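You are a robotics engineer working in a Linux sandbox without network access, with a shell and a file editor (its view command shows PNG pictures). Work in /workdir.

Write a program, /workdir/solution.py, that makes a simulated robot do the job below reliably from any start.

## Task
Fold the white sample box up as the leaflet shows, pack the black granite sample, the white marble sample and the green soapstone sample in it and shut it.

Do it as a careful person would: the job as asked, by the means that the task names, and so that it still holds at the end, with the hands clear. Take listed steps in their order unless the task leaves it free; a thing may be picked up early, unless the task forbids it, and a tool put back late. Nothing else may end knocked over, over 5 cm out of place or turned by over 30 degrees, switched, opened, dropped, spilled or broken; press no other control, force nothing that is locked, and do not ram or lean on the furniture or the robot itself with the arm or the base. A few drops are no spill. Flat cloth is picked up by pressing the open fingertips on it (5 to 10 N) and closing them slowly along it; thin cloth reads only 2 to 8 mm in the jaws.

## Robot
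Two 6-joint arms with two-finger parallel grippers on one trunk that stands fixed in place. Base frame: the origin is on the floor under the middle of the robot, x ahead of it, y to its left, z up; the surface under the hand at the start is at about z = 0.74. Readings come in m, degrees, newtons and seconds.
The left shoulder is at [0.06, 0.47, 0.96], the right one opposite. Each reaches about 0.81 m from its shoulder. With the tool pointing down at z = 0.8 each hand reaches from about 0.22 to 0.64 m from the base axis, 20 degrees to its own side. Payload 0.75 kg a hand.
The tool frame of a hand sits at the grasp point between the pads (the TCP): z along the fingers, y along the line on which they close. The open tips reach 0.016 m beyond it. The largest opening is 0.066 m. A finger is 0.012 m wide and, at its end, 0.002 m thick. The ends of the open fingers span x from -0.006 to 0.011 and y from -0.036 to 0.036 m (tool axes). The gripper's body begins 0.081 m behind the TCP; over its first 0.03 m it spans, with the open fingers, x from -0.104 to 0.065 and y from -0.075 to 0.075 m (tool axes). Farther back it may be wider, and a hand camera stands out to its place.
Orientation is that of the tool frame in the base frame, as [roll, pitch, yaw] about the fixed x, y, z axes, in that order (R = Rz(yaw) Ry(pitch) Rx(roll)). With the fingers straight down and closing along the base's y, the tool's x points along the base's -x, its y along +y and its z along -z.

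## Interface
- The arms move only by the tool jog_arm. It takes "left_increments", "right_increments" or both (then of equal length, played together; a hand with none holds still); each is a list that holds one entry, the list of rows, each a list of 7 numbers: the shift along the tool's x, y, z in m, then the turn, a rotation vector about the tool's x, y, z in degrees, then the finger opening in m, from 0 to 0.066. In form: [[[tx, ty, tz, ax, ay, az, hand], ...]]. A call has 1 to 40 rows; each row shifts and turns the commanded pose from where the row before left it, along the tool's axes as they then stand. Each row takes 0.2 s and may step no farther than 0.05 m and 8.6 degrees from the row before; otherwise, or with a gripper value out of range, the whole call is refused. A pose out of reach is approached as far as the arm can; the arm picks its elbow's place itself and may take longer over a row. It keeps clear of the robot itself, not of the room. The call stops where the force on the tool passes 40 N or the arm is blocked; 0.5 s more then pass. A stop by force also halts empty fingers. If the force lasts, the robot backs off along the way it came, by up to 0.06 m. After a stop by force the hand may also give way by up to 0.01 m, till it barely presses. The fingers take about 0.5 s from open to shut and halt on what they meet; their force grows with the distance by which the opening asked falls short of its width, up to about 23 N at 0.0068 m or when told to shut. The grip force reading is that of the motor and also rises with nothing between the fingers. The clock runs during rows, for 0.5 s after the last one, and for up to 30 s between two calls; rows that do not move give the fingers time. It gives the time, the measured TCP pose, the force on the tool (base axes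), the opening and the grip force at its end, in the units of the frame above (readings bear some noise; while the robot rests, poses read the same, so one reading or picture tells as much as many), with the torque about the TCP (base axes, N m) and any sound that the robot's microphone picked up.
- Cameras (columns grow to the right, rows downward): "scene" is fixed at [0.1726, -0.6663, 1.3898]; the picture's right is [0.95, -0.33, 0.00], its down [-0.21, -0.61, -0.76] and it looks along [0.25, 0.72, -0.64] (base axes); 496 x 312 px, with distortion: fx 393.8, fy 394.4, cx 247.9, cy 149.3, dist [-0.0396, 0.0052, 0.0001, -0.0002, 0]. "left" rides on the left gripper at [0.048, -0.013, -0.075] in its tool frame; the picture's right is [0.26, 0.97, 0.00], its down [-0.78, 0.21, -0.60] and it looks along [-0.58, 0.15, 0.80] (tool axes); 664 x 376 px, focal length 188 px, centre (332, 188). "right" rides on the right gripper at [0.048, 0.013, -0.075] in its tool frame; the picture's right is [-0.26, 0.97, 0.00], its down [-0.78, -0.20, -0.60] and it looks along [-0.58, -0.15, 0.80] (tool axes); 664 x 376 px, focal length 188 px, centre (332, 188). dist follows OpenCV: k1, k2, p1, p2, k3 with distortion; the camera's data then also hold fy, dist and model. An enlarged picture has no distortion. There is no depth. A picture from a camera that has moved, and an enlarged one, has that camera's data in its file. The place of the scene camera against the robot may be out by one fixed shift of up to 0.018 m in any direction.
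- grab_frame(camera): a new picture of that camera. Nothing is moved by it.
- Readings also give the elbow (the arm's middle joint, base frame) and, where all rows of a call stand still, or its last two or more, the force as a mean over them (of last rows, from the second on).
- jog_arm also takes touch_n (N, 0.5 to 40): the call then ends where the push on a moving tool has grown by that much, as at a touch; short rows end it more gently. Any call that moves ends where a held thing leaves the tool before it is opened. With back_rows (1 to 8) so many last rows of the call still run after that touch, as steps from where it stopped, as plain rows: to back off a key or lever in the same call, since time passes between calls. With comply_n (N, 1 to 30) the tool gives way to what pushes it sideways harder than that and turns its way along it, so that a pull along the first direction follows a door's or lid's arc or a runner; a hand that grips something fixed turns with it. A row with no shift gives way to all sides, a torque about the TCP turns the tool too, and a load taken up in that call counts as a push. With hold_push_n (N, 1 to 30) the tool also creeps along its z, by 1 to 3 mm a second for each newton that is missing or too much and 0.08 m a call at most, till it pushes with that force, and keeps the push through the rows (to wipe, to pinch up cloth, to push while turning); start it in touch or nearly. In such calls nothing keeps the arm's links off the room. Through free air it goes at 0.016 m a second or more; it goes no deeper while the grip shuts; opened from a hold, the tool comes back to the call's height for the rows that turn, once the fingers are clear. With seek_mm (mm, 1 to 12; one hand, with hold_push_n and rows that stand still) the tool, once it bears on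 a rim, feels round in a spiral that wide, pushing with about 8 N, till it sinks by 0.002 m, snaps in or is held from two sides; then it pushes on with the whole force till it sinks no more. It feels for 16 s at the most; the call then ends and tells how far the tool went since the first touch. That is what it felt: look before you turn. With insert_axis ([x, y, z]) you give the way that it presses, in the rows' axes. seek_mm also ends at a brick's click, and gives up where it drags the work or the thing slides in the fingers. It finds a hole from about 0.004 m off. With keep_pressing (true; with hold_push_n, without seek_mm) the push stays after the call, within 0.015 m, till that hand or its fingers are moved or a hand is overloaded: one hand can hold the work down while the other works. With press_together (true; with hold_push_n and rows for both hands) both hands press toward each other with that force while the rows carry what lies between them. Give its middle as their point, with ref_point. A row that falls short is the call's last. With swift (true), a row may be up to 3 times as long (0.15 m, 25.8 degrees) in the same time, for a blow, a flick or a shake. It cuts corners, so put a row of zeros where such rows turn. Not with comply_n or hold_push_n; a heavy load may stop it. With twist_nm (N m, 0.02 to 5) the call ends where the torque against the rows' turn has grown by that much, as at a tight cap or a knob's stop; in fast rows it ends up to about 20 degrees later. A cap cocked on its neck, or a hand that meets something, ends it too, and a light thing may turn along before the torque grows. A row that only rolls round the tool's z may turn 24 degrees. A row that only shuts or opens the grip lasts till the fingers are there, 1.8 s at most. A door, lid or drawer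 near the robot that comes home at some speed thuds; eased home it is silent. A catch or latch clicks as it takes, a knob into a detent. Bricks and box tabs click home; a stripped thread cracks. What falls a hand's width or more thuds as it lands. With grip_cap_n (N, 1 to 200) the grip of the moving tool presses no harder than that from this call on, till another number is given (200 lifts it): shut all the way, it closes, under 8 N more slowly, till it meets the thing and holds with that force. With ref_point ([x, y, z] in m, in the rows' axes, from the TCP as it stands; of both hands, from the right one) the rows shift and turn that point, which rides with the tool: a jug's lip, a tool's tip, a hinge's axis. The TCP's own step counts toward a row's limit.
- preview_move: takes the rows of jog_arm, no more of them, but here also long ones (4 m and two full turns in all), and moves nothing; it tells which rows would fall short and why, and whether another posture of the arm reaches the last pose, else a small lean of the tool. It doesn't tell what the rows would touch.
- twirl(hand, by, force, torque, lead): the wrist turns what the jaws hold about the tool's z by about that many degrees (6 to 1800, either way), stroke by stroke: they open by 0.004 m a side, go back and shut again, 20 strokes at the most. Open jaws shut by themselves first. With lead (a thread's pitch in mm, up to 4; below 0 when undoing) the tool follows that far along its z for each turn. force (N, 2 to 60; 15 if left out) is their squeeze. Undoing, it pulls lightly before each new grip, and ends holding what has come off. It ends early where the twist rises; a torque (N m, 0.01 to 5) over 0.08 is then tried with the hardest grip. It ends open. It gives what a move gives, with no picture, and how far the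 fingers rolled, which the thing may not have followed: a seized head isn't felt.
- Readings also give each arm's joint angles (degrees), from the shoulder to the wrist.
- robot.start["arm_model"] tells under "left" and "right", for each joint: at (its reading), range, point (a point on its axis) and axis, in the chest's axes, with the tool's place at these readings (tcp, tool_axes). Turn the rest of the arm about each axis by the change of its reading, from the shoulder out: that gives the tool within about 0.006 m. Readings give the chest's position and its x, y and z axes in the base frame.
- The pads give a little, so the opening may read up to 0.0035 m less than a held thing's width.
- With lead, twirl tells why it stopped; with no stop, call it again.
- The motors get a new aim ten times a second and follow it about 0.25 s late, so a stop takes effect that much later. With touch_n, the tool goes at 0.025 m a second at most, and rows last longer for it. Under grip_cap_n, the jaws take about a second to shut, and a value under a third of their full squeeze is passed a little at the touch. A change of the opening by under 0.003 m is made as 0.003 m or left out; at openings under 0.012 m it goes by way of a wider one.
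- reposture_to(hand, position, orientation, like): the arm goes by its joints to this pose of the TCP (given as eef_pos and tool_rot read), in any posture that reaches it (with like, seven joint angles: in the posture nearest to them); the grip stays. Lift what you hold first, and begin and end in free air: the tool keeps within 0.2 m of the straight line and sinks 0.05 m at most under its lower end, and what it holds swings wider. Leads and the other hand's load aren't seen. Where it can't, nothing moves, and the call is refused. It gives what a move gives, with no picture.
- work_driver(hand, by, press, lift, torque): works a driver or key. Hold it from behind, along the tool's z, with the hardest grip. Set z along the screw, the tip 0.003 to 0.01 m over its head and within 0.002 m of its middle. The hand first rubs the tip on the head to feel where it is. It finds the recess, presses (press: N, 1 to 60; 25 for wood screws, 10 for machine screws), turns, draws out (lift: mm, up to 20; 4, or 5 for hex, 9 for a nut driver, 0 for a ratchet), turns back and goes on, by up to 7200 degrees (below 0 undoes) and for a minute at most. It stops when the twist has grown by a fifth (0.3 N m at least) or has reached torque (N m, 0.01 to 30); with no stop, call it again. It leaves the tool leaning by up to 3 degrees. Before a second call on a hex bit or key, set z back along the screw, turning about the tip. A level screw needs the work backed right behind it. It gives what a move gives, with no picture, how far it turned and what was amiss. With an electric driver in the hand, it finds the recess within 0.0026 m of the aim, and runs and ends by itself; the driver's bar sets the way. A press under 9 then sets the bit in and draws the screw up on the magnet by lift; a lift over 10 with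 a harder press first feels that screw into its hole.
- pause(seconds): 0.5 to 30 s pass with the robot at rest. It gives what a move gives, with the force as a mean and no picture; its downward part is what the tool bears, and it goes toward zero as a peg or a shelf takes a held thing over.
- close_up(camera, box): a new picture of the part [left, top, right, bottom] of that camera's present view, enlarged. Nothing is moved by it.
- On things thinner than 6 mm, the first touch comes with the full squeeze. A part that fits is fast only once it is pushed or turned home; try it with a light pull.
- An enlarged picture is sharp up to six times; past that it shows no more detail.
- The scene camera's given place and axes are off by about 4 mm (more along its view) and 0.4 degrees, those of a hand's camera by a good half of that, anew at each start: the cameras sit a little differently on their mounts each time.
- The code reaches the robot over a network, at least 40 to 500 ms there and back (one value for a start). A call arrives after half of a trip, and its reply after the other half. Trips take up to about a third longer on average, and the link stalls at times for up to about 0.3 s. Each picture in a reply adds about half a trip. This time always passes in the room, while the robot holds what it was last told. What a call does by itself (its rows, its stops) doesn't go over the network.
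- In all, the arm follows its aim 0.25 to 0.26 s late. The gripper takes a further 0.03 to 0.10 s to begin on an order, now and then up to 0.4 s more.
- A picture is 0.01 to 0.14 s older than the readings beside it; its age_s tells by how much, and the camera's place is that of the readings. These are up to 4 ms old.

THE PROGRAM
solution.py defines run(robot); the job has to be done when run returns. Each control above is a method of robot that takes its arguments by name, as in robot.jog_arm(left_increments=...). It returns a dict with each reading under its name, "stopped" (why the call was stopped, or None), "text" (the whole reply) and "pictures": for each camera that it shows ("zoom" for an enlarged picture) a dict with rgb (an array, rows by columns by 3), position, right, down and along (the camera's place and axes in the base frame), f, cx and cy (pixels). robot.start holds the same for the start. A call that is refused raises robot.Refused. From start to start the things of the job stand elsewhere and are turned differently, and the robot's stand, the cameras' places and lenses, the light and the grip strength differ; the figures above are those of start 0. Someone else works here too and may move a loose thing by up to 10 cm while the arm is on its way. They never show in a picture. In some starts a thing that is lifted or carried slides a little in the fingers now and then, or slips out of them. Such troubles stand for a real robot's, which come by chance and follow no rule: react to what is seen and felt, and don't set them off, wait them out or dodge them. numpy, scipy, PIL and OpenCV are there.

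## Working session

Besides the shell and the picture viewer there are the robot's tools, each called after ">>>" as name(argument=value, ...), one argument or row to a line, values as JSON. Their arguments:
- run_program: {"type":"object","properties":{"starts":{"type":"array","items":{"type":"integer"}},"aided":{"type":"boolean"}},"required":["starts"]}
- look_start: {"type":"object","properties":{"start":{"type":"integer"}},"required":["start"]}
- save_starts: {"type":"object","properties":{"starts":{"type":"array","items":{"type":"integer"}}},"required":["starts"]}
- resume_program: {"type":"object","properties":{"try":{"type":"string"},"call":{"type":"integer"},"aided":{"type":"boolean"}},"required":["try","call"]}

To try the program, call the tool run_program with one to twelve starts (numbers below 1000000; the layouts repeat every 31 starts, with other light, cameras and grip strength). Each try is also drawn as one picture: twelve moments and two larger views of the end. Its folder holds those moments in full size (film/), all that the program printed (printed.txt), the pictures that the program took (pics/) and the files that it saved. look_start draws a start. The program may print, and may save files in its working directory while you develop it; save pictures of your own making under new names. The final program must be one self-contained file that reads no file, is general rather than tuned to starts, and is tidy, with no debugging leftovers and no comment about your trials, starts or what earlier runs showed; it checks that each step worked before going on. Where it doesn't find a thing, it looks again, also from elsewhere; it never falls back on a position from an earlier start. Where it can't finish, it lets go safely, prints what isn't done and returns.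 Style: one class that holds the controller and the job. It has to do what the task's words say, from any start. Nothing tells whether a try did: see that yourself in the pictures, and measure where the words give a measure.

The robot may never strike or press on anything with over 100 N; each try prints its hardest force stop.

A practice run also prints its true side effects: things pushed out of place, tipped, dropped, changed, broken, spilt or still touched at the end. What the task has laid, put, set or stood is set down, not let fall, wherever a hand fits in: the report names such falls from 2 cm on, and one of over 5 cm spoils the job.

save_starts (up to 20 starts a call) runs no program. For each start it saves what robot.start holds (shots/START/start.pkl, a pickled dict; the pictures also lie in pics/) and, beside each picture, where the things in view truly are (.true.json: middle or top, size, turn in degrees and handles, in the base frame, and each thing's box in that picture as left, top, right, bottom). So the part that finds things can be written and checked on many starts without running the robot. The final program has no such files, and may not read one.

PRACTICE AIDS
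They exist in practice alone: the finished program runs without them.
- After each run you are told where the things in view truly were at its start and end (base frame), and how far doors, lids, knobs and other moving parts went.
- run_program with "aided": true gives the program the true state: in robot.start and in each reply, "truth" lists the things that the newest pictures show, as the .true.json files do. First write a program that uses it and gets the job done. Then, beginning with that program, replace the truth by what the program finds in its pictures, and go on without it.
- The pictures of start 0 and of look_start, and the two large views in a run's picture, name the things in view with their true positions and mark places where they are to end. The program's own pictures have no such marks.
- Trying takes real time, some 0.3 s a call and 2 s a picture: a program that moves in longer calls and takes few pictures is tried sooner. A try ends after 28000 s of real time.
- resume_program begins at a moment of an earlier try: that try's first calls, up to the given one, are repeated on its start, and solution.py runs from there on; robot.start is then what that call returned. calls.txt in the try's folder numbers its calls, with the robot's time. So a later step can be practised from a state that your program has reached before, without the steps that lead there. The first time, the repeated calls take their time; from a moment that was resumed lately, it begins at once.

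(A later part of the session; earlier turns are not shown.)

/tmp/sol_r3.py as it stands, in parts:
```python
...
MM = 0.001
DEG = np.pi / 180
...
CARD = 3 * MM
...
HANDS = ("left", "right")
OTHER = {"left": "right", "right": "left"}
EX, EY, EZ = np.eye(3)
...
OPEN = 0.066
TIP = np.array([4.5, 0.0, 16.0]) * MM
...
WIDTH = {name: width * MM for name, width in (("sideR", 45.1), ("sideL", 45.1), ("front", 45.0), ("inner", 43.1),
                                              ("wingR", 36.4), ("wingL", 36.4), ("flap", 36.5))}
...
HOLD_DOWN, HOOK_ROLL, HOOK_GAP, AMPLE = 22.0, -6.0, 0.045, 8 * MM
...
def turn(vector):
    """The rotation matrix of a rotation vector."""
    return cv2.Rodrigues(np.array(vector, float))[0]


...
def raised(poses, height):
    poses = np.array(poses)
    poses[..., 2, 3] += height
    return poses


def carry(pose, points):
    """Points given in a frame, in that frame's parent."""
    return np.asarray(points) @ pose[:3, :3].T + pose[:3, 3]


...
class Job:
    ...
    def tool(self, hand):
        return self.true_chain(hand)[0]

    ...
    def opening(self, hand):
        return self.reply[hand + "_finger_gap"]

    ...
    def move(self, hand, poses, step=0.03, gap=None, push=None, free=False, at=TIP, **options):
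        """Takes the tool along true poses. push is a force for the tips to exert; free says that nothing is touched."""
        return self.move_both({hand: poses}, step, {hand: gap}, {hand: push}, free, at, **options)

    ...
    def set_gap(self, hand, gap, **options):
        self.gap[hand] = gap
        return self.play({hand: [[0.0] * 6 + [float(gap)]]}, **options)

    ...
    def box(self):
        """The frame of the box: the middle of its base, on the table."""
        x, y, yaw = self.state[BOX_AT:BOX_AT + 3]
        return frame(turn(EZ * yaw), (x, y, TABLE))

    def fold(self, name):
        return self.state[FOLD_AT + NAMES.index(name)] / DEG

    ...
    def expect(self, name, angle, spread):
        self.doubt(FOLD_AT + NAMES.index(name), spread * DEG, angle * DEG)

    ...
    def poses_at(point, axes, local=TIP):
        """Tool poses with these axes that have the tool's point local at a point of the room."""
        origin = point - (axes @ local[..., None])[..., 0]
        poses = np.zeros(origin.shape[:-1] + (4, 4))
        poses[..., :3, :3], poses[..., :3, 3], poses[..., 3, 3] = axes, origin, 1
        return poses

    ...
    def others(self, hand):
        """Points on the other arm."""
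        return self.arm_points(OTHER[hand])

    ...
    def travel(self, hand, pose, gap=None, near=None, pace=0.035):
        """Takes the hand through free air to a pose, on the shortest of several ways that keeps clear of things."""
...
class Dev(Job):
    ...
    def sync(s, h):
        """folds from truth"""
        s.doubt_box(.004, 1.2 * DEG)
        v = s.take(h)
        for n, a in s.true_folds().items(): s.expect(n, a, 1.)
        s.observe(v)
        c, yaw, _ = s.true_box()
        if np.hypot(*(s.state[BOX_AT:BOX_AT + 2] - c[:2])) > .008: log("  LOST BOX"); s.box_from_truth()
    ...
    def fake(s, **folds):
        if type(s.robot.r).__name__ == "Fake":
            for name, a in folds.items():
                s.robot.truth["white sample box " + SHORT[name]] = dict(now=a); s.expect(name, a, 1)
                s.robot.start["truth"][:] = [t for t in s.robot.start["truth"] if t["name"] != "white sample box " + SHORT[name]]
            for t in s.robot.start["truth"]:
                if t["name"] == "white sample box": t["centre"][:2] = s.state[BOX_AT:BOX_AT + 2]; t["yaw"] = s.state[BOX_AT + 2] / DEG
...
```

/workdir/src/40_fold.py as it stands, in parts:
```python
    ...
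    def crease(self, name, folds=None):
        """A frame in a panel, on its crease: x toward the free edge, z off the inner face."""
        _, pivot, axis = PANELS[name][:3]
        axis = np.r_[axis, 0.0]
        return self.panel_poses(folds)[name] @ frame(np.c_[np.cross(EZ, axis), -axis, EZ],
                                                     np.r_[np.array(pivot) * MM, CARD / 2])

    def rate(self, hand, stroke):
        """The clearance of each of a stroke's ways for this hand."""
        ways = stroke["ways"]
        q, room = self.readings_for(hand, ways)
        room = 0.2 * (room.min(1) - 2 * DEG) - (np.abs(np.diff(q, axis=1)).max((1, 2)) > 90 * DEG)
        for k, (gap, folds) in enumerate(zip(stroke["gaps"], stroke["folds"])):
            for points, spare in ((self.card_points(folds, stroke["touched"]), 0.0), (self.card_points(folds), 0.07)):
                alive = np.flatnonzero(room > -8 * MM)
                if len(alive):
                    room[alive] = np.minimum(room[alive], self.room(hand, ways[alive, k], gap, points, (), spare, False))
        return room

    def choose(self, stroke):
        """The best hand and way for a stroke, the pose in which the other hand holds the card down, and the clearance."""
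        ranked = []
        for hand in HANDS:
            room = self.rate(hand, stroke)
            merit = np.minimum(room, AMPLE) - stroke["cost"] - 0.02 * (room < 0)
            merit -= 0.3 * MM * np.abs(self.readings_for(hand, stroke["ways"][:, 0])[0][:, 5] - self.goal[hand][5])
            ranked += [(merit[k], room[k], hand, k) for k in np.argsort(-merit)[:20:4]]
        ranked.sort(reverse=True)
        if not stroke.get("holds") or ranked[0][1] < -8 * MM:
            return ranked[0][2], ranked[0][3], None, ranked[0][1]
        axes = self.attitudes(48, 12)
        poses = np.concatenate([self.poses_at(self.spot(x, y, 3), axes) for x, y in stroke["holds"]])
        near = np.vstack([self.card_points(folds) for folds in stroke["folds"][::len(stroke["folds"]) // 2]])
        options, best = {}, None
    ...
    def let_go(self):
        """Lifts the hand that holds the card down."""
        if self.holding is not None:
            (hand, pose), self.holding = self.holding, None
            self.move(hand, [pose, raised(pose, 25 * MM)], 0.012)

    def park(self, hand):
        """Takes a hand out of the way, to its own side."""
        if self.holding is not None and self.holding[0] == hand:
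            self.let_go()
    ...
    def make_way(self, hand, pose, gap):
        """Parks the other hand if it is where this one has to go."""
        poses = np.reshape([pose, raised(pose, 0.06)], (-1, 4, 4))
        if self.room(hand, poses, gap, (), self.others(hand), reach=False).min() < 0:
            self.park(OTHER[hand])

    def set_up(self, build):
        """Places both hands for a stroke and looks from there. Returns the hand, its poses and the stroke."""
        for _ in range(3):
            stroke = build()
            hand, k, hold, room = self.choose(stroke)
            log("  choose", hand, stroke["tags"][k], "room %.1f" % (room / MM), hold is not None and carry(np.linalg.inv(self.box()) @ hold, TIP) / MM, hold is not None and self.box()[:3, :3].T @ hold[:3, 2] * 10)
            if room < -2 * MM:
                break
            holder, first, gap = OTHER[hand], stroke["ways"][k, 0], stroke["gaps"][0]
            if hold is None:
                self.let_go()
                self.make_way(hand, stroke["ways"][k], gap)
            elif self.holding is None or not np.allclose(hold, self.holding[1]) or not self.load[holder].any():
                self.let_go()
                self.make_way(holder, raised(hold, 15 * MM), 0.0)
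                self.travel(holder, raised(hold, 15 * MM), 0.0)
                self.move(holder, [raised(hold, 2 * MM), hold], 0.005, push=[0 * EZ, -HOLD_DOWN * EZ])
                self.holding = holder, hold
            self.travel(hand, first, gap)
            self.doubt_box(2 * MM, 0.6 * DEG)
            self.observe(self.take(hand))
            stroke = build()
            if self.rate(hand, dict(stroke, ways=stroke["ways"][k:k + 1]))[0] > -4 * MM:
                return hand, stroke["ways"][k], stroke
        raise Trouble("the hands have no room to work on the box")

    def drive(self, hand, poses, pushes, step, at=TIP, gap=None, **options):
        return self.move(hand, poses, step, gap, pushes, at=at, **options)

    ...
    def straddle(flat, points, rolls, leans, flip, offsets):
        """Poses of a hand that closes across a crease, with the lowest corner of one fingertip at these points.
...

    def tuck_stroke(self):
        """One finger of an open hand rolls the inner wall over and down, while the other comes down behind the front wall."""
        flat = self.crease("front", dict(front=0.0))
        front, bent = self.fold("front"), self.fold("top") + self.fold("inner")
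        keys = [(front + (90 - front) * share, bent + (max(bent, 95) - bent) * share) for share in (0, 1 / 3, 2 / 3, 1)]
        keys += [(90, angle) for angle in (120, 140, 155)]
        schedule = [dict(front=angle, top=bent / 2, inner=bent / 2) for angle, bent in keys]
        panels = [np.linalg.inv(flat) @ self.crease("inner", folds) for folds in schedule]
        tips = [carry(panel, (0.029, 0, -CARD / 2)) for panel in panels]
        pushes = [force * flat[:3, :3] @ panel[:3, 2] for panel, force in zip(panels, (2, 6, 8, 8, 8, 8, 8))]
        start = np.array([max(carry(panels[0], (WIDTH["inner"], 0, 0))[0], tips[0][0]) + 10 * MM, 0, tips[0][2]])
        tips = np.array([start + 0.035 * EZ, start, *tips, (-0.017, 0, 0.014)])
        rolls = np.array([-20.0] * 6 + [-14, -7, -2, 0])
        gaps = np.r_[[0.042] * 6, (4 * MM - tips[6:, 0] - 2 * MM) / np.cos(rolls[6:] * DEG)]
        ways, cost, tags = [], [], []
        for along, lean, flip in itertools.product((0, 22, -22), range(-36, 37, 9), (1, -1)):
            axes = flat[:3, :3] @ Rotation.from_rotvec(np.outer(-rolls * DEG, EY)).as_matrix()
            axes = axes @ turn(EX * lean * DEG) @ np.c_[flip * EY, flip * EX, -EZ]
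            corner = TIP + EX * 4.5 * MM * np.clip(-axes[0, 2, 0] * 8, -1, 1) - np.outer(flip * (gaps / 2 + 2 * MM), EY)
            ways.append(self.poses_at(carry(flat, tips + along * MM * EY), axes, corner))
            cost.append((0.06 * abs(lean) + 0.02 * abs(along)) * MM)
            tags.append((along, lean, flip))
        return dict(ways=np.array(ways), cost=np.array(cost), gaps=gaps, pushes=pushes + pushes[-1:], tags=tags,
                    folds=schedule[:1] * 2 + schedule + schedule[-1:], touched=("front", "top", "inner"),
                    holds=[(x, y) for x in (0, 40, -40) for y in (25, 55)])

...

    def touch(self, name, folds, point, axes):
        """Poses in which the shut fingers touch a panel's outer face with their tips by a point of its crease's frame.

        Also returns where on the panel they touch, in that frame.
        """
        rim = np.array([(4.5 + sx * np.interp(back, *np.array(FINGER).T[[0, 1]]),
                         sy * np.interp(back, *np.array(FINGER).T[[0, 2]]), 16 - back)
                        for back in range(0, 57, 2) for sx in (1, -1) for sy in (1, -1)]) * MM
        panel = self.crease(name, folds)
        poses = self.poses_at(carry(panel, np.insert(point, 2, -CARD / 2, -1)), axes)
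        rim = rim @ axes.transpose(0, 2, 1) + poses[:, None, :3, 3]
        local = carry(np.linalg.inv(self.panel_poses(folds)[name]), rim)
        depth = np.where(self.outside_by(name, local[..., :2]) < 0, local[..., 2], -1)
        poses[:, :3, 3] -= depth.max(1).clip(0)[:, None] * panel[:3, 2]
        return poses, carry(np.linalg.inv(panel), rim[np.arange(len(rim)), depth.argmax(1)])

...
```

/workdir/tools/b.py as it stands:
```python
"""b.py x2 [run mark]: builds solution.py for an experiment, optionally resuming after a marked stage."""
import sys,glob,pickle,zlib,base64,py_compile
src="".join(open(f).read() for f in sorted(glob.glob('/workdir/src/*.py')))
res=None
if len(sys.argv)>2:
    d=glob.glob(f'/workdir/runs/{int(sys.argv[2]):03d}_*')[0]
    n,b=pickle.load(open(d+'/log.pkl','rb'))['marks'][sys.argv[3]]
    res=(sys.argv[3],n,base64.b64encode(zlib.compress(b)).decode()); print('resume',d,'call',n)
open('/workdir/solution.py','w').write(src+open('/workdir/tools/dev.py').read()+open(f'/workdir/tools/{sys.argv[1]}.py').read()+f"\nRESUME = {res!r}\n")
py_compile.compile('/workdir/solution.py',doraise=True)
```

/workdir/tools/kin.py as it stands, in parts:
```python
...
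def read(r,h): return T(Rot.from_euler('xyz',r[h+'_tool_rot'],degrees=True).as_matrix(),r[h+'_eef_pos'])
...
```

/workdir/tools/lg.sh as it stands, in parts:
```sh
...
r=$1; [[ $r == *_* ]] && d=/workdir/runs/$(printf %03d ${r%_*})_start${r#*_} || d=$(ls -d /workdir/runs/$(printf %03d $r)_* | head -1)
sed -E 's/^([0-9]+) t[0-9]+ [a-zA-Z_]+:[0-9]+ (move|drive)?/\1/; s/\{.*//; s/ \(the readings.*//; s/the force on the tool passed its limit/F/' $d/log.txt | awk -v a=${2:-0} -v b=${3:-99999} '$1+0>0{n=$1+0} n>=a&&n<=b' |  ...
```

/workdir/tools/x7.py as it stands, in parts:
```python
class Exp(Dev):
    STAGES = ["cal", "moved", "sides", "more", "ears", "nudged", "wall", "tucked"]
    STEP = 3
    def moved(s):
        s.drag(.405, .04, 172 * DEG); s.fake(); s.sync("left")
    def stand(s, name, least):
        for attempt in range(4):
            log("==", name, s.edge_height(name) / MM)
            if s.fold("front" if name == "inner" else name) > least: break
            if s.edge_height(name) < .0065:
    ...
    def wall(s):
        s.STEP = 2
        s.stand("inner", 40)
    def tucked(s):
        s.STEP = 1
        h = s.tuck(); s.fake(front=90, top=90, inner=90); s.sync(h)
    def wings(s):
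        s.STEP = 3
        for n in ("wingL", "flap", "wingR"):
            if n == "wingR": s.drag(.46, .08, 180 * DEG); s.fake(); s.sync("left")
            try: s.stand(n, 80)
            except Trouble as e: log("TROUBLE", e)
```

```bash
cd /workdir && python3 - <<'E'
p='src/40_fold.py'; s=open(p).read()
s=s.replace("""            merit = np.minimum(room, AMPLE) - stroke["cost"] - 0.02 * (room < 0)
""","""            merit = np.minimum(room, AMPLE) - stroke["cost"] - 0.02 * (room < 0)
""")
s=s.replace("""        ranked = []
        for hand in HANDS:
            room = self.rate(hand, stroke)""","""        ranked = []
        for hand in stroke.get("hands", HANDS):
            room = self.rate(hand, stroke)""")
s=s.replace("""            room = self.rate(hand, stroke)
            merit =""","""            room = self.rate(hand, stroke)
            merit =""")
s=s.replace("""                    room[alive] = np.minimum(room[alive], self.room(hand, ways[alive, k], gap, points, (), spare, False))
""","""                    room[alive] = np.minimum(room[alive], self.room(hand, ways[alive, k], gap, points, far, spare, False))
""").replace("""        ways = stroke["ways"]
        q, room =""","""        ways, far = stroke["ways"], self.others(hand) if stroke.get("held") else ()
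        q, room =""")
s=s.replace("""            if hold is None:
                self.let_go()
                self.make_way(hand, stroke["ways"][k], gap)
            elif self.holding""","""            if stroke.get("held"):
                pass
            elif hold is None:
                self.let_go()
                self.make_way(hand, stroke["ways"][k], gap)
            elif self.holding""")
s=s.replace("""            (hand, pose), self.holding = self.holding, None
            self.move(hand, [pose, raised(pose, 25 * MM)], 0.012)
""","""            (hand, pose), self.holding = self.holding, None
            clamped = self.opening(hand) > 0.5 * MM and self.reply[hand + "_grip_force"] > 3
            if clamped:
                self.move(hand, [raised(pose, 3 * MM)] * 3, gap=0.05)
            self.move(hand, [pose, raised(pose, (60 if clamped else 25) * MM)], 0.012)
""")
a=s.index("    def tuck_stroke"); b=s.index("    def touch(")
s=s[:a]+'''    def clamp_stroke(self, name, hands):
        """The open fingers come down astride a side, leaning toward the lid."""
        flat, end = self.crease(name, {name: 0.0}), 1 if name[-1] == "R" else -1
        points = np.array([(4, 0, 65), (4, 0, 35), (0, 0, 5)]) * MM
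        tags = list(itertools.product((0, 20, -20, 40, -40), range(-45, 46, 9), (1, -1), (0, 5)))
        ways = [self.straddle(flat, points + along * MM * EY, np.full(3, roll), lean, flip, np.zeros(3))
                for along, lean, flip, roll in tags]
        ways = np.array(ways)
        leaning = ways[:, 0, :3, 2] @ self.box()[:3, 1]
        cost = (8 * np.abs(leaning + 0.45) + np.abs(tags) @ (0.04, 0, 0, 0.4)) * MM
        return dict(ways=ways, cost=cost, gaps=[0.06] * 3, folds=[{}] * 3, touched=(name,), hands=hands, tags=tags)

    def clamp(self, name, hands=HANDS):
        """Squeezes a side upright and holds the box down by it."""
        hand, poses, _ = self.set_up(lambda: self.clamp_stroke(name, hands))
        self.move(hand, poses[1:], 0.012, free=True)
        self.move(hand, [poses[-1]] * 6, gap=np.linspace(0.05, 0, 6))
        hold = raised(poses[-1], -4 * MM)
        self.move(hand, [hold] * 2, push=np.outer([0.5, 1], -HOLD_DOWN * EZ))
        self.holding = hand, hold
        return hand

    def tuck_stroke(self):
        """One finger of an open hand rolls the inner wall over and down, while the other comes down behind the front wall."""
        flat, front = self.crease("front", dict(front=0.0)), self.fold("front")
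        top, inner = self.fold("top"), self.fold("inner")
        keys = [(front, top, inner), (92, top, inner), (92, max(top, 30), inner + 10), (92, max(top, 60), inner + 10)]
        keys += [(91, 90, max(inner, angle)) for angle in (15, 35, 55, 68)]
        schedule = [dict(zip(("front", "top", "inner"), key)) for key in keys]
        panels = [np.linalg.inv(flat) @ self.crease("inner", folds) for folds in schedule]
        tips = [carry(panel, (reach * MM, 0, -CARD / 2)) for panel, reach in zip(panels, (27, 27, 27, 27, 28, 29, 30, 31))]
        pushes = [force * flat[:3, :3] @ panel[:3, 2] for panel, force in zip(panels, (2, 5, 10, 10, 10, 9, 8, 8))]
        start = np.array([max(carry(panels[0], (WIDTH["inner"], 0, 0))[0], tips[0][0]) + 10 * MM, 0, tips[0][2]])
        tips = np.array([start + 0.035 * EZ, start, *tips, (-0.016, 0, 0.014)])
        rolls = np.array([-20.0] * 6 + [-16, -11, -6, -2, 0])
        gaps = np.r_[[0.044] * 6, (4 * MM - tips[6:, 0]) / np.cos(rolls[6:] * DEG)]
        hand, held = OTHER[self.holding[0]], carry(np.linalg.inv(flat), self.holding[1][:3, 3])[1]
        ways, cost, tags = [], [], []
        for along, lean, flip in itertools.product(range(-60, 61, 20), range(-36, 37, 9), (1, -1)):
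            axes = flat[:3, :3] @ Rotation.from_rotvec(np.outer(-rolls * DEG, EY)).as_matrix()
            axes = axes @ turn(EX * lean * DEG) @ np.c_[flip * EY, flip * EX, -EZ]
            corner = TIP + EX * 4.5 * MM * np.clip(-axes[0, 2, 0] * 8, -1, 1) - np.outer(flip * (gaps / 2 + 2 * MM), EY)
            ways.append(self.poses_at(carry(flat, tips + along * MM * EY), axes, corner))
            cost.append(0.06 * abs(lean) * MM + 0.05 * abs(along * MM - 0.35 * held))
            tags.append((along, lean, flip))
        return dict(ways=np.array(ways), cost=np.array(cost), gaps=gaps, pushes=pushes + pushes[-1:], tags=tags,
                    folds=schedule[:1] * 2 + schedule + schedule[-1:], touched=("front", "top", "inner"),
                    hands=[hand], held=True)

    def tuck(self):
        hand, poses, stroke = self.set_up(self.tuck_stroke)
        self.move(hand, poses[1], 0.012, free=True)
        for k in range(2, len(poses), self.STEP):
            self.drive(hand, poses[k:k + self.STEP], stroke["pushes"][k - 2:k - 2 + self.STEP], 0.007, gap=stroke["gaps"][k:k + self.STEP])
        squeeze = poses[-1].copy()
        squeeze[:3, 3] += self.box()[:3, 1] * (-68 * MM - carry(np.linalg.inv(self.box()) @ squeeze, TIP)[1])
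        self.drive(hand, squeeze, None, 0.003, gap=0.0)
        self.set_gap(hand, 0.0)
        self.set_gap(hand, 0.03)
        self.move(hand, raised(squeeze, 0.06), 0.015)
        return hand

'''+s[b:]
open(p,'w').write(s)
p='tools/x7.py'; s=open(p).read()
s=s.replace('''        h = s.tuck();''','''        s.clamp("sideL"); s.let_go(); s.sync("left")
        s.clamp("sideR", ["right"]); s.expect("sideR", 90, 2)
        h = s.tuck();''').replace('''s.fake(front=90, top=90, inner=90); s.sync(h)''','''s.fake(front=90, top=90, inner=90); s.sync(h); s.let_go(); s.sync(h)''')
open(p,'w').write(s)
E
python3 tools/b.py x7 33 wall && time python3 tools/fake.py 26 && grep -E "choose|==|TROUB" /tmp/log.txt | cut -c1-170
```

```text
resume /workdir/runs/033_start26 call 220
MARK tucked 253
  choose left (0, -18, 1, 5) room 8.5 False False
  choose right (0, -27, -1, 0) room 12.2 False False
  choose left (20, 0, 1) room 19.1 False False
real	0m4.073s
user	0m4.251s
sys	0m0.330s
```

>>> resume_program(
  try="033_start26",
  call=220,
  aided=true,
)

```text
start 26: the program ran to its end; ended at 539 s after 35 calls; force stops 0; side effects: sample box inner is still touched; picture: runs/034_start26/film.png
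truly, at the start (base frame, m): white sample box middle [0.445, 0.015, 0.741], turned 162.0 degrees; black granite sample middle [0.326, 0.271, 0.749], turned -24.0 degrees; white sample box inside top [0.444, 0.013, 0.743], turned 162.0 degrees; white marble sample middle [0.517, 0.353, 0.749], turned 175.0 degrees; green soapstone sample middle [0.361, -0.307, 0.749], turned -71.0 degrees; white sample box right front ear middle [0.348, 0.149, 0.741], turned to -0.0 degrees (shut 90.0, open 0.0); white sample box right back ear middle [0.288, -0.032, 0.741], turned to 0.0 degrees (shut 90.0, open 0.0); white sample box back wall middle [0.415, -0.075, 0.741], turned to -0.0 degrees (shut 90.0, open 0.0); white sample box right lid wing middle [0.268, -0.122, 0.741], turned to 0.0 degrees (shut 90.0, open 0.0); white sample box lid middle [0.387, -0.159, 0.741], turned to -0.0 degrees (shut 90.0, open 0.0); white sample box inner wall middle [0.491, 0.153, 0.741], turned to 0.0 degrees (shut 90.0, open 0.0); white sample box wall top middle [0.483, 0.129, 0.741], turned to -0.0 degrees (shut 90.0, open 0.0); white sample box front wall middle [0.475, 0.104, 0.741], turned to -0.0 degrees (shut 90.0, open 0.0); white sample box right side middle [0.317, 0.057, 0.741], turned to 0.0 degrees (shut 90.0, open 0.0); white sample box lid flap middle [0.36, -0.239, 0.741], turned to 0.0 degrees (shut 90.0, open 0.0); white sample box left lid wing middle [0.503, -0.201, 0.741], turned to 0.0 degrees (shut 90.0, open 0.0)
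truly, at the end (base frame, m): white sample box middle [0.403, 0.047, 0.741], turned 175.0 degrees; black granite sample middle [0.319, 0.275, 0.749], turned -33.0 degrees; white sample box inside top [0.403, 0.045, 0.743], turned 175.0 degrees; white marble sample middle [0.517, 0.353, 0.749], turned 175.0 degrees; green soapstone sample middle [0.361, -0.307, 0.749], turned -71.0 degrees; white sample box inner wall middle [0.409, 0.119, 0.805], turned to 17.9 degrees (shut 90.0, open 0.0); white sample box wall top middle [0.411, 0.135, 0.786], turned to 50.0 degrees (shut 90.0, open 0.0); white sample box right side middle [0.285, 0.057, 0.763], turned to 72.2 degrees (shut 90.0, open 0.0); white sample box front wall middle [0.41, 0.127, 0.762], turned to 65.5 degrees (shut 90.0, open 0.0); white sample box right front ear middle [0.318, 0.127, 0.772], turned to 80.3 degrees (shut 90.0, open 0.0); white sample box right back ear middle [0.303, -0.017, 0.771], turned to 82.4 degrees (shut 90.0, open 0.0); white sample box left front ear middle [0.502, 0.112, 0.772], turned to 79.5 degrees (shut 90.0, open 0.0); white sample box back wall middle [0.395, -0.047, 0.741], turned to -0.0 degrees (shut 90.0, open 0.0); white sample box left side middle [0.522, 0.037, 0.763], turned to 70.3 degrees (shut 90.0, open 0.0); white sample box left back ear middle [0.492, -0.035, 0.771], turned to 76.5 degrees (shut 90.0, open 0.0); white sample box right lid wing middle [0.264, -0.128, 0.742], turned to 0.2 degrees (shut 90.0, open 0.0)
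truly, parts that move: white sample box right front ear turns from 90 (shut) to 0 (open) degrees: -0 at the start, -0 to 109.9 on the way, 80.3 at the end; white sample box right back ear turns from 90 (shut) to 0 (open) degrees: 0 at the start, 0 to 111.3 on the way, 82.4 at the end; white sample box back wall turns from 90 (shut) to 0 (open) degrees: -0 at the start, -0 to -0 on the way, -0 at the end; white sample box right lid wing turns from 90 (shut) to 0 (open) degrees: 0 at the start, 0 to 0.2 on the way, 0.2 at the end; white sample box lid turns from 90 (shut) to 0 (open) degrees: -0 at the start, -0 to -0 on the way, -0 at the end; white sample box inner wall turns from 90 (shut) to 0 (open) degrees: 0 at the start, 0 to 32.6 on the way, 17.9 at the end; white sample box wall top turns from 90 (shut) to 0 (open) degrees: -0 at the start, -0 to 75.2 on the way, 50 at the end; white sample box front wall turns from 90 (shut) to 0 (open) degrees: -0 at the start, -0.1 to 93.7 on the way, 65.5 at the end
MARK tucked 255
```

```bash
cd /workdir && cut -c1-220 runs/034*/log.txt | sed -E 's/ t[0-9]+ [a-zA-Z_]+:[0-9]+//'
```

```text
  choose left (0, -18, 1, 5) room 8.5 False False
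221 move R tip 1,20,21 miss 2,-0,-7 F -6,-8,-6 g0.0 front=45.0 top=4.8 inner=9.2 sideR=69.8 front earR=78.0 back earR=82.5 sideL=68.2 front earL=78.1 back earL=76.6 box 417,58,173 
222 travel L tip -116,3,70 miss -0,-1,2 F -1,1,3 g59.8 
223 set_up left 
   seen 127 102 [420.6  58.6 173. ] {'front': 45, 'top': 5, 'inner': 9, 'sideR': 70, 'front earR': 78, 'back earR': 82, 'sideL': 68, 'front earL': 78, 'back earL': 76}
224 move L tip -112,3,7 miss -1,-1,-0 F -4,2,3 g59.8 
225 move L tip -110,4,6 miss 1,-0,-2 F -3,1,0 g2.9 front=43.7 sideL=92.0 box 416,59,173 
226 move L tip -110,4,5 miss 1,-1,1 F -10,7,24 g3.1 
227 move L tip -116,-4,7 miss -5,-8,0 F -6,3,1 g49.7 sideL=70.3 box 401,63,175 
228 move L tip -107,1,49 miss 5,-3,-15 F -3,1,-5 g49.9 box 399,63,175 
229 sync left 
   seen 100 88 [402.5  65.2 174.8] {'front': 43, 'top': 5, 'inner': 9, 'sideR': 70, 'front earR': 78, 'back earR': 82, 'sideL': 70, 'front earL': 78, 'back earL': 77}
  choose right (0, -27, -1, 0) room 11.9 False False
230 travel R tip 116,-4,71 miss 1,1,3 F -0,1,4 g59.5 
231 set_up right 
   seen 163 120 [403.5  63.1 175.3] {'front': 43, 'top': 5, 'inner': 9, 'sideR': 70, 'front earR': 77, 'back earR': 82, 'sideL': 70, 'front earL': 78, 'back earL': 77}
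232 move R tip 112,-3,11 miss 1,1,2 F 4,9,4 g59.5 
233 move R tip 109,-4,9 miss -2,-0,-0 F 3,7,4 g2.3 front=42.5 sideR=88.7 front earR=85.2 box 402,62,175 
234 move R tip 109,-3,5 miss -3,1,1 F -3,-5,20 g2.6 
  choose left (20, 27, 1) room 8.5 False False
235 travel L tip 25,-167,88 miss 1,-2,-0 F -2,0,3 g43.9 
236 set_up left 
   seen 145 63 [404.7  61.4 174.9] {'front': 43, 'top': 5, 'inner': 9, 'sideR': 88, 'front earR': 77, 'back earR': 82, 'sideL': 70, 'front earL': 78, 'back earL': 77}
237 move L tip 24,-165,52 miss -0,1,-0 F 7,-2,3 g43.9 
238 move L tip 24,-151,58 miss -0,-2,5 F 12,-8,8 g43.7 front=44.7 top=9.3 inner=14.7 box 401,62,175 
239 move L tip 26,-84,72 miss 2,3,-1 F 10,-9,1 g43.4 front=90.6 top=10.7 front earR=90.1 sideL=68.0 
240 move L tip 26,-67,59 miss 2,3,-5 F 7,-10,7 g43.4 front=91.5 top=39.2 inner=24.5 front earR=109.6 sideL=70.4 
241 move L tip 26,-62,45 miss 2,-1,-4 F 10,-8,11 g43.9 top=67.5 sideL=86.1 box 401,61,175 
242 move L tip 25,-60,43 miss 1,-2,7 F 11,-7,21 g41.3 top=74.8 front earR=107.7 sideL=91.8 
243 move L tip 24,-58,44 miss 0,2,15 F 16,-7,27 g36.9 
244 move L tip 24,-56,46 miss 0,7,23 F 17,-5,29 g32.8 
245 move L tip 24,-56,47 miss -0,10,27 F 17,-4,29 g32.0 inner=27.2 sideR=89.6 
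246 move L tip 24,-56,47 miss -0,12,29 F 17,-4,31 g31.7 top=72.6 inner=29.7 front earR=106.8 
247 move L tip 24,-56,47 miss -0,12,29 F 0,1,25 g31.5 top=71.4 inner=31.7 front earR=102.7 
248 set_gap L tip 24,-56,47 miss -0,12,29 F 0,1,25 g31.2 
249 set_gap L tip 24,-56,47 miss -0,12,29 F 8,-4,25 g31.5 inner=32.6 
250 move L tip 23,-71,72 miss -1,-3,-6 F -1,0,-4 g29.9 front=76.9 top=51.4 inner=18.5 front earR=88.7 sideL=75.8 
251 sync left 
   seen 58 35 [405.1  62.6 174.8] {'front': 78, 'top': 52, 'inner': 19, 'sideR': 89, 'front earR': 89, 'back earR': 82, 'sideL': 75, 'front earL': 76, 'back earL': 76}
252 move R tip 115,-2,6 miss 2,2,-1 F -2,-3,-2 g49.7 front=75.0 sideR=75.3 front earR=84.9 sideL=74.8 box 404,61,175 
253 move R tip 113,0,55 miss -1,4,-10 F 0,0,-6 g49.7 front=68.5 sideR=72.3 front earR=81.6 sideL=70.4 box 404,51,175 
254 sync left 
   seen 52 35 [407.   51.2 174.7] {'front': 68, 'top': 51, 'inner': 18, 'sideR': 73, 'front earR': 81, 'back earR': 82, 'sideL': 70, 'front earL': 76, 'back earL': 76}
255 _run_code front=65.6 top=50.1 front earR=80.4 box 403,47,175 
```

```bash
cd /workdir && python3 - <<'E'
p='src/40_fold.py'; s=open(p).read()
a=s.index("        keys = [(front, top, inner), (92"); b=s.index("        hand, held = OTHER")
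s=s[:a]+'''        if top + inner < 45:
            keys = [(front, top, inner, 27, 2), (92, top, inner, 27, 5), (92, 30, inner + 10, 27, 10),
                    (92, 55, inner + 12, 27, 10), (92, 78, inner + 12, 27, 10)]
        else:
            keys = [(front, top, inner, 35, 1), (front + 5, 75, inner + 10, 35, 4), (80, 75, 30, 36, 7), (85, 75, 45, 36, 8),
                    (88, 75, 62, 35, 8), (89, 80, 72, 34, 8)]
        schedule = [dict(zip(("front", "top", "inner"), key)) for key in keys]
        panels = [np.linalg.inv(flat) @ self.crease("inner", folds) for folds in schedule]
        tips = [carry(panel, (key[3] * MM, 0, -CARD / 2)) for panel, key in zip(panels, keys)]
        pushes = [key[4] * flat[:3, :3] @ panel[:3, 2] for panel, key in zip(panels, keys)]
        start = np.array([max(carry(panels[0], (WIDTH["inner"], 0, 0))[0], tips[0][0]) + 10 * MM, 0, tips[0][2]])
        if len(keys) == 5:
            tips = np.array([start + 0.035 * EZ, start, *tips, tips[-1] + 0.04 * EZ + 0.02 * EX])
            rolls, gaps = np.full(8, -20.0), np.full(8, 0.044)
        else:
            start = tips[0] + (0.004, 0, 0.008)
            tips = np.array([start + 0.03 * EZ, start, *tips, (-0.016, 0, 0.012)])
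            rolls = np.array([-14.0] * 5 + [-12, -7, -3, 0])
            backs = np.array([carry(np.linalg.inv(flat) @ self.crease("front", folds), (0.045, 0, -CARD / 2))[0] for folds in schedule])
            gaps = np.minimum((np.r_[backs[0], backs[0], backs, backs[-1]] + (8, 8, 8, 7, 5, 2, 1, 1, 1) * np.array(MM) - tips[:, 0] - 2 * MM) / np.cos(rolls * DEG), OPEN)
'''+s[b:]
s=s.replace("""        squeeze = poses[-1].copy()
""","""        if len(poses) == 8:
            return hand
        squeeze = poses[-1].copy()
""").replace("""        self.move(hand, poses[1], 0.012, free=True)
        for k in range(2, len(poses), self.STEP):""","""        self.move(hand, poses[1], 0.012, stroke["gaps"][1], free=True)
        for k in range(2, len(poses), self.STEP):""")
s=s.replace("""            if clamped:
                self.move(hand, [raised(pose, 3 * MM)] * 3, gap=0.05)
""","""            if clamped:
                self.move(hand, [raised(pose, 3 * MM)] * 2)
                self.set_gap(hand, 0.05)
""")
open(p,'w').write(s)
p='tools/x7.py'; s=open(p).read()
s=s.replace('"wall", "tucked"]','"wall", "tucked", "again"]').replace('''    def wings(s):''','''    def again(s):
        s.STEP = 1
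        s.travel("left", raised(s.tool("left"), .04)); s.sync("left")
        s.clamp("sideR", ["right"]); s.expect("sideR", 90, 2); s.fake(front=66, top=48, inner=17)
        h = s.tuck(); s.fake(front=90, top=90, inner=90); s.sync(h); s.let_go(); s.sync(h)
    def wings(s):''')
open(p,'w').write(s)
E
python3 tools/b.py x7 34 tucked && time python3 tools/fake.py 26 && grep -E "choose|==|TROUB" /tmp/log.txt | cut -c1-170
```

```text
resume /workdir/runs/034_start26 call 255
MARK again 280
  choose right (0, -27, -1, 0) room 14.1 False False
  choose left (20, 0, 1) room 17.9 False False
real	0m4.139s
user	0m3.972s
sys	0m0.282s
```

```bash
cd /workdir && ls && wc -l src/*.py tools/*.py
```

```text
__pycache__
pics
runs
shots
solution.py
src
start0
tools
view
   153 src/00_head.py
   178 src/10_arm.py
   267 src/20_see.py
   155 src/30_plan.py
   395 src/40_fold.py
    19 tools/a1.py
    39 tools/a2.py
    39 tools/a3.py
    10 tools/b.py
   146 tools/dev.py
    27 tools/e1.py
    26 tools/e2.py
    30 tools/e3.py
    27 tools/fake.py
    36 tools/kin.py
    21 tools/lay.py
    15 tools/mont.py
    78 tools/old_pinch.py
    28 tools/r1.py
    29 tools/r2.py
    28 tools/r3.py
    80 tools/vis.py
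    39 tools/x1.py
    51 tools/x2.py
    26 tools/x3.py
    34 tools/x4.py
    25 tools/x5.py
    48 tools/x6.py
    49 tools/x7.py
  2098 total
```

>>> resume_program(
  try="034_start26",
  call=255,
  aided=true,
)

```text
start 26: the program ran to its end; ended at 584 s after 27 calls; force stops 0; side effects: sample box inner is still touched; picture: runs/035_start26/film.png
truly, at the start (base frame, m): white sample box middle [0.445, 0.015, 0.741], turned 162.0 degrees; black granite sample middle [0.326, 0.271, 0.749], turned -24.0 degrees; white sample box inside top [0.444, 0.013, 0.743], turned 162.0 degrees; white marble sample middle [0.517, 0.353, 0.749], turned 175.0 degrees; green soapstone sample middle [0.361, -0.307, 0.749], turned -71.0 degrees; white sample box right front ear middle [0.348, 0.149, 0.741], turned to -0.0 degrees (shut 90.0, open 0.0); white sample box right back ear middle [0.288, -0.032, 0.741], turned to 0.0 degrees (shut 90.0, open 0.0); white sample box back wall middle [0.415, -0.075, 0.741], turned to -0.0 degrees (shut 90.0, open 0.0); white sample box right lid wing middle [0.268, -0.122, 0.741], turned to 0.0 degrees (shut 90.0, open 0.0); white sample box lid middle [0.387, -0.159, 0.741], turned to -0.0 degrees (shut 90.0, open 0.0); white sample box inner wall middle [0.491, 0.153, 0.741], turned to 0.0 degrees (shut 90.0, open 0.0); white sample box wall top middle [0.483, 0.129, 0.741], turned to -0.0 degrees (shut 90.0, open 0.0); white sample box front wall middle [0.475, 0.104, 0.741], turned to -0.0 degrees (shut 90.0, open 0.0); white sample box right side middle [0.317, 0.057, 0.741], turned to 0.0 degrees (shut 90.0, open 0.0); white sample box lid flap middle [0.36, -0.239, 0.741], turned to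 0.0 degrees (shut 90.0, open 0.0); white sample box left lid wing middle [0.503, -0.201, 0.741], turned to 0.0 degrees (shut 90.0, open 0.0)
truly, at the end (base frame, m): white sample box middle [0.403, 0.023, 0.742], turned 174.0 degrees; black granite sample middle [0.319, 0.275, 0.749], turned -33.0 degrees; white sample box inside top [0.403, 0.021, 0.743], turned 174.0 degrees; white marble sample middle [0.517, 0.353, 0.749], turned 175.0 degrees; green soapstone sample middle [0.361, -0.307, 0.749], turned -71.0 degrees; white sample box inner wall middle [0.411, 0.099, 0.805], turned to 17.3 degrees (shut 90.0, open 0.0); white sample box wall top middle [0.412, 0.114, 0.785], turned to 47.7 degrees (shut 90.0, open 0.0); white sample box right side middle [0.285, 0.035, 0.763], turned to 72.1 degrees (shut 90.0, open 0.0); white sample box front wall middle [0.411, 0.104, 0.762], turned to 62.2 degrees (shut 90.0, open 0.0); white sample box right front ear middle [0.319, 0.105, 0.772], turned to 78.9 degrees (shut 90.0, open 0.0); white sample box right back ear middle [0.302, -0.039, 0.771], turned to 82.3 degrees (shut 90.0, open 0.0); white sample box left front ear middle [0.503, 0.087, 0.772], turned to 78.1 degrees (shut 90.0, open 0.0); white sample box left side middle [0.521, 0.01, 0.763], turned to 70.2 degrees (shut 90.0, open 0.0); white sample box back wall middle [0.393, -0.071, 0.742], turned to -0.0 degrees (shut 90.0, open 0.0); white sample box left back ear middle [0.491, -0.061, 0.771], turned to 76.4 degrees (shut 90.0, open 0.0); white sample box right lid wing middle [0.261, -0.15, 0.742], turned to 0.2 degrees (shut 90.0, open 0.0)
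truly, parts that move: white sample box right front ear turns from 90 (shut) to 0 (open) degrees: -0 at the start, -0 to 109.9 on the way, 78.9 at the end; white sample box right back ear turns from 90 (shut) to 0 (open) degrees: 0 at the start, 0 to 82.5 on the way, 82.3 at the end; white sample box back wall turns from 90 (shut) to 0 (open) degrees: -0 at the start, -0 to -0 on the way, -0 at the end; white sample box right lid wing turns from 90 (shut) to 0 (open) degrees: 0 at the start, 0 to 0.2 on the way, 0.2 at the end; white sample box lid turns from 90 (shut) to 0 (open) degrees: -0 at the start, -0 to -0 on the way, -0 at the end; white sample box inner wall turns from 90 (shut) to 0 (open) degrees: 0 at the start, 0 to 32.6 on the way, 17.3 at the end; white sample box wall top turns from 90 (shut) to 0 (open) degrees: -0 at the start, -0 to 75.2 on the way, 47.7 at the end; white sample box front wall turns from 90 (shut) to 0 (open) degrees: -0 at the start, -0 to 91.5 on the way, 62.2 at the end
MARK again 282
```

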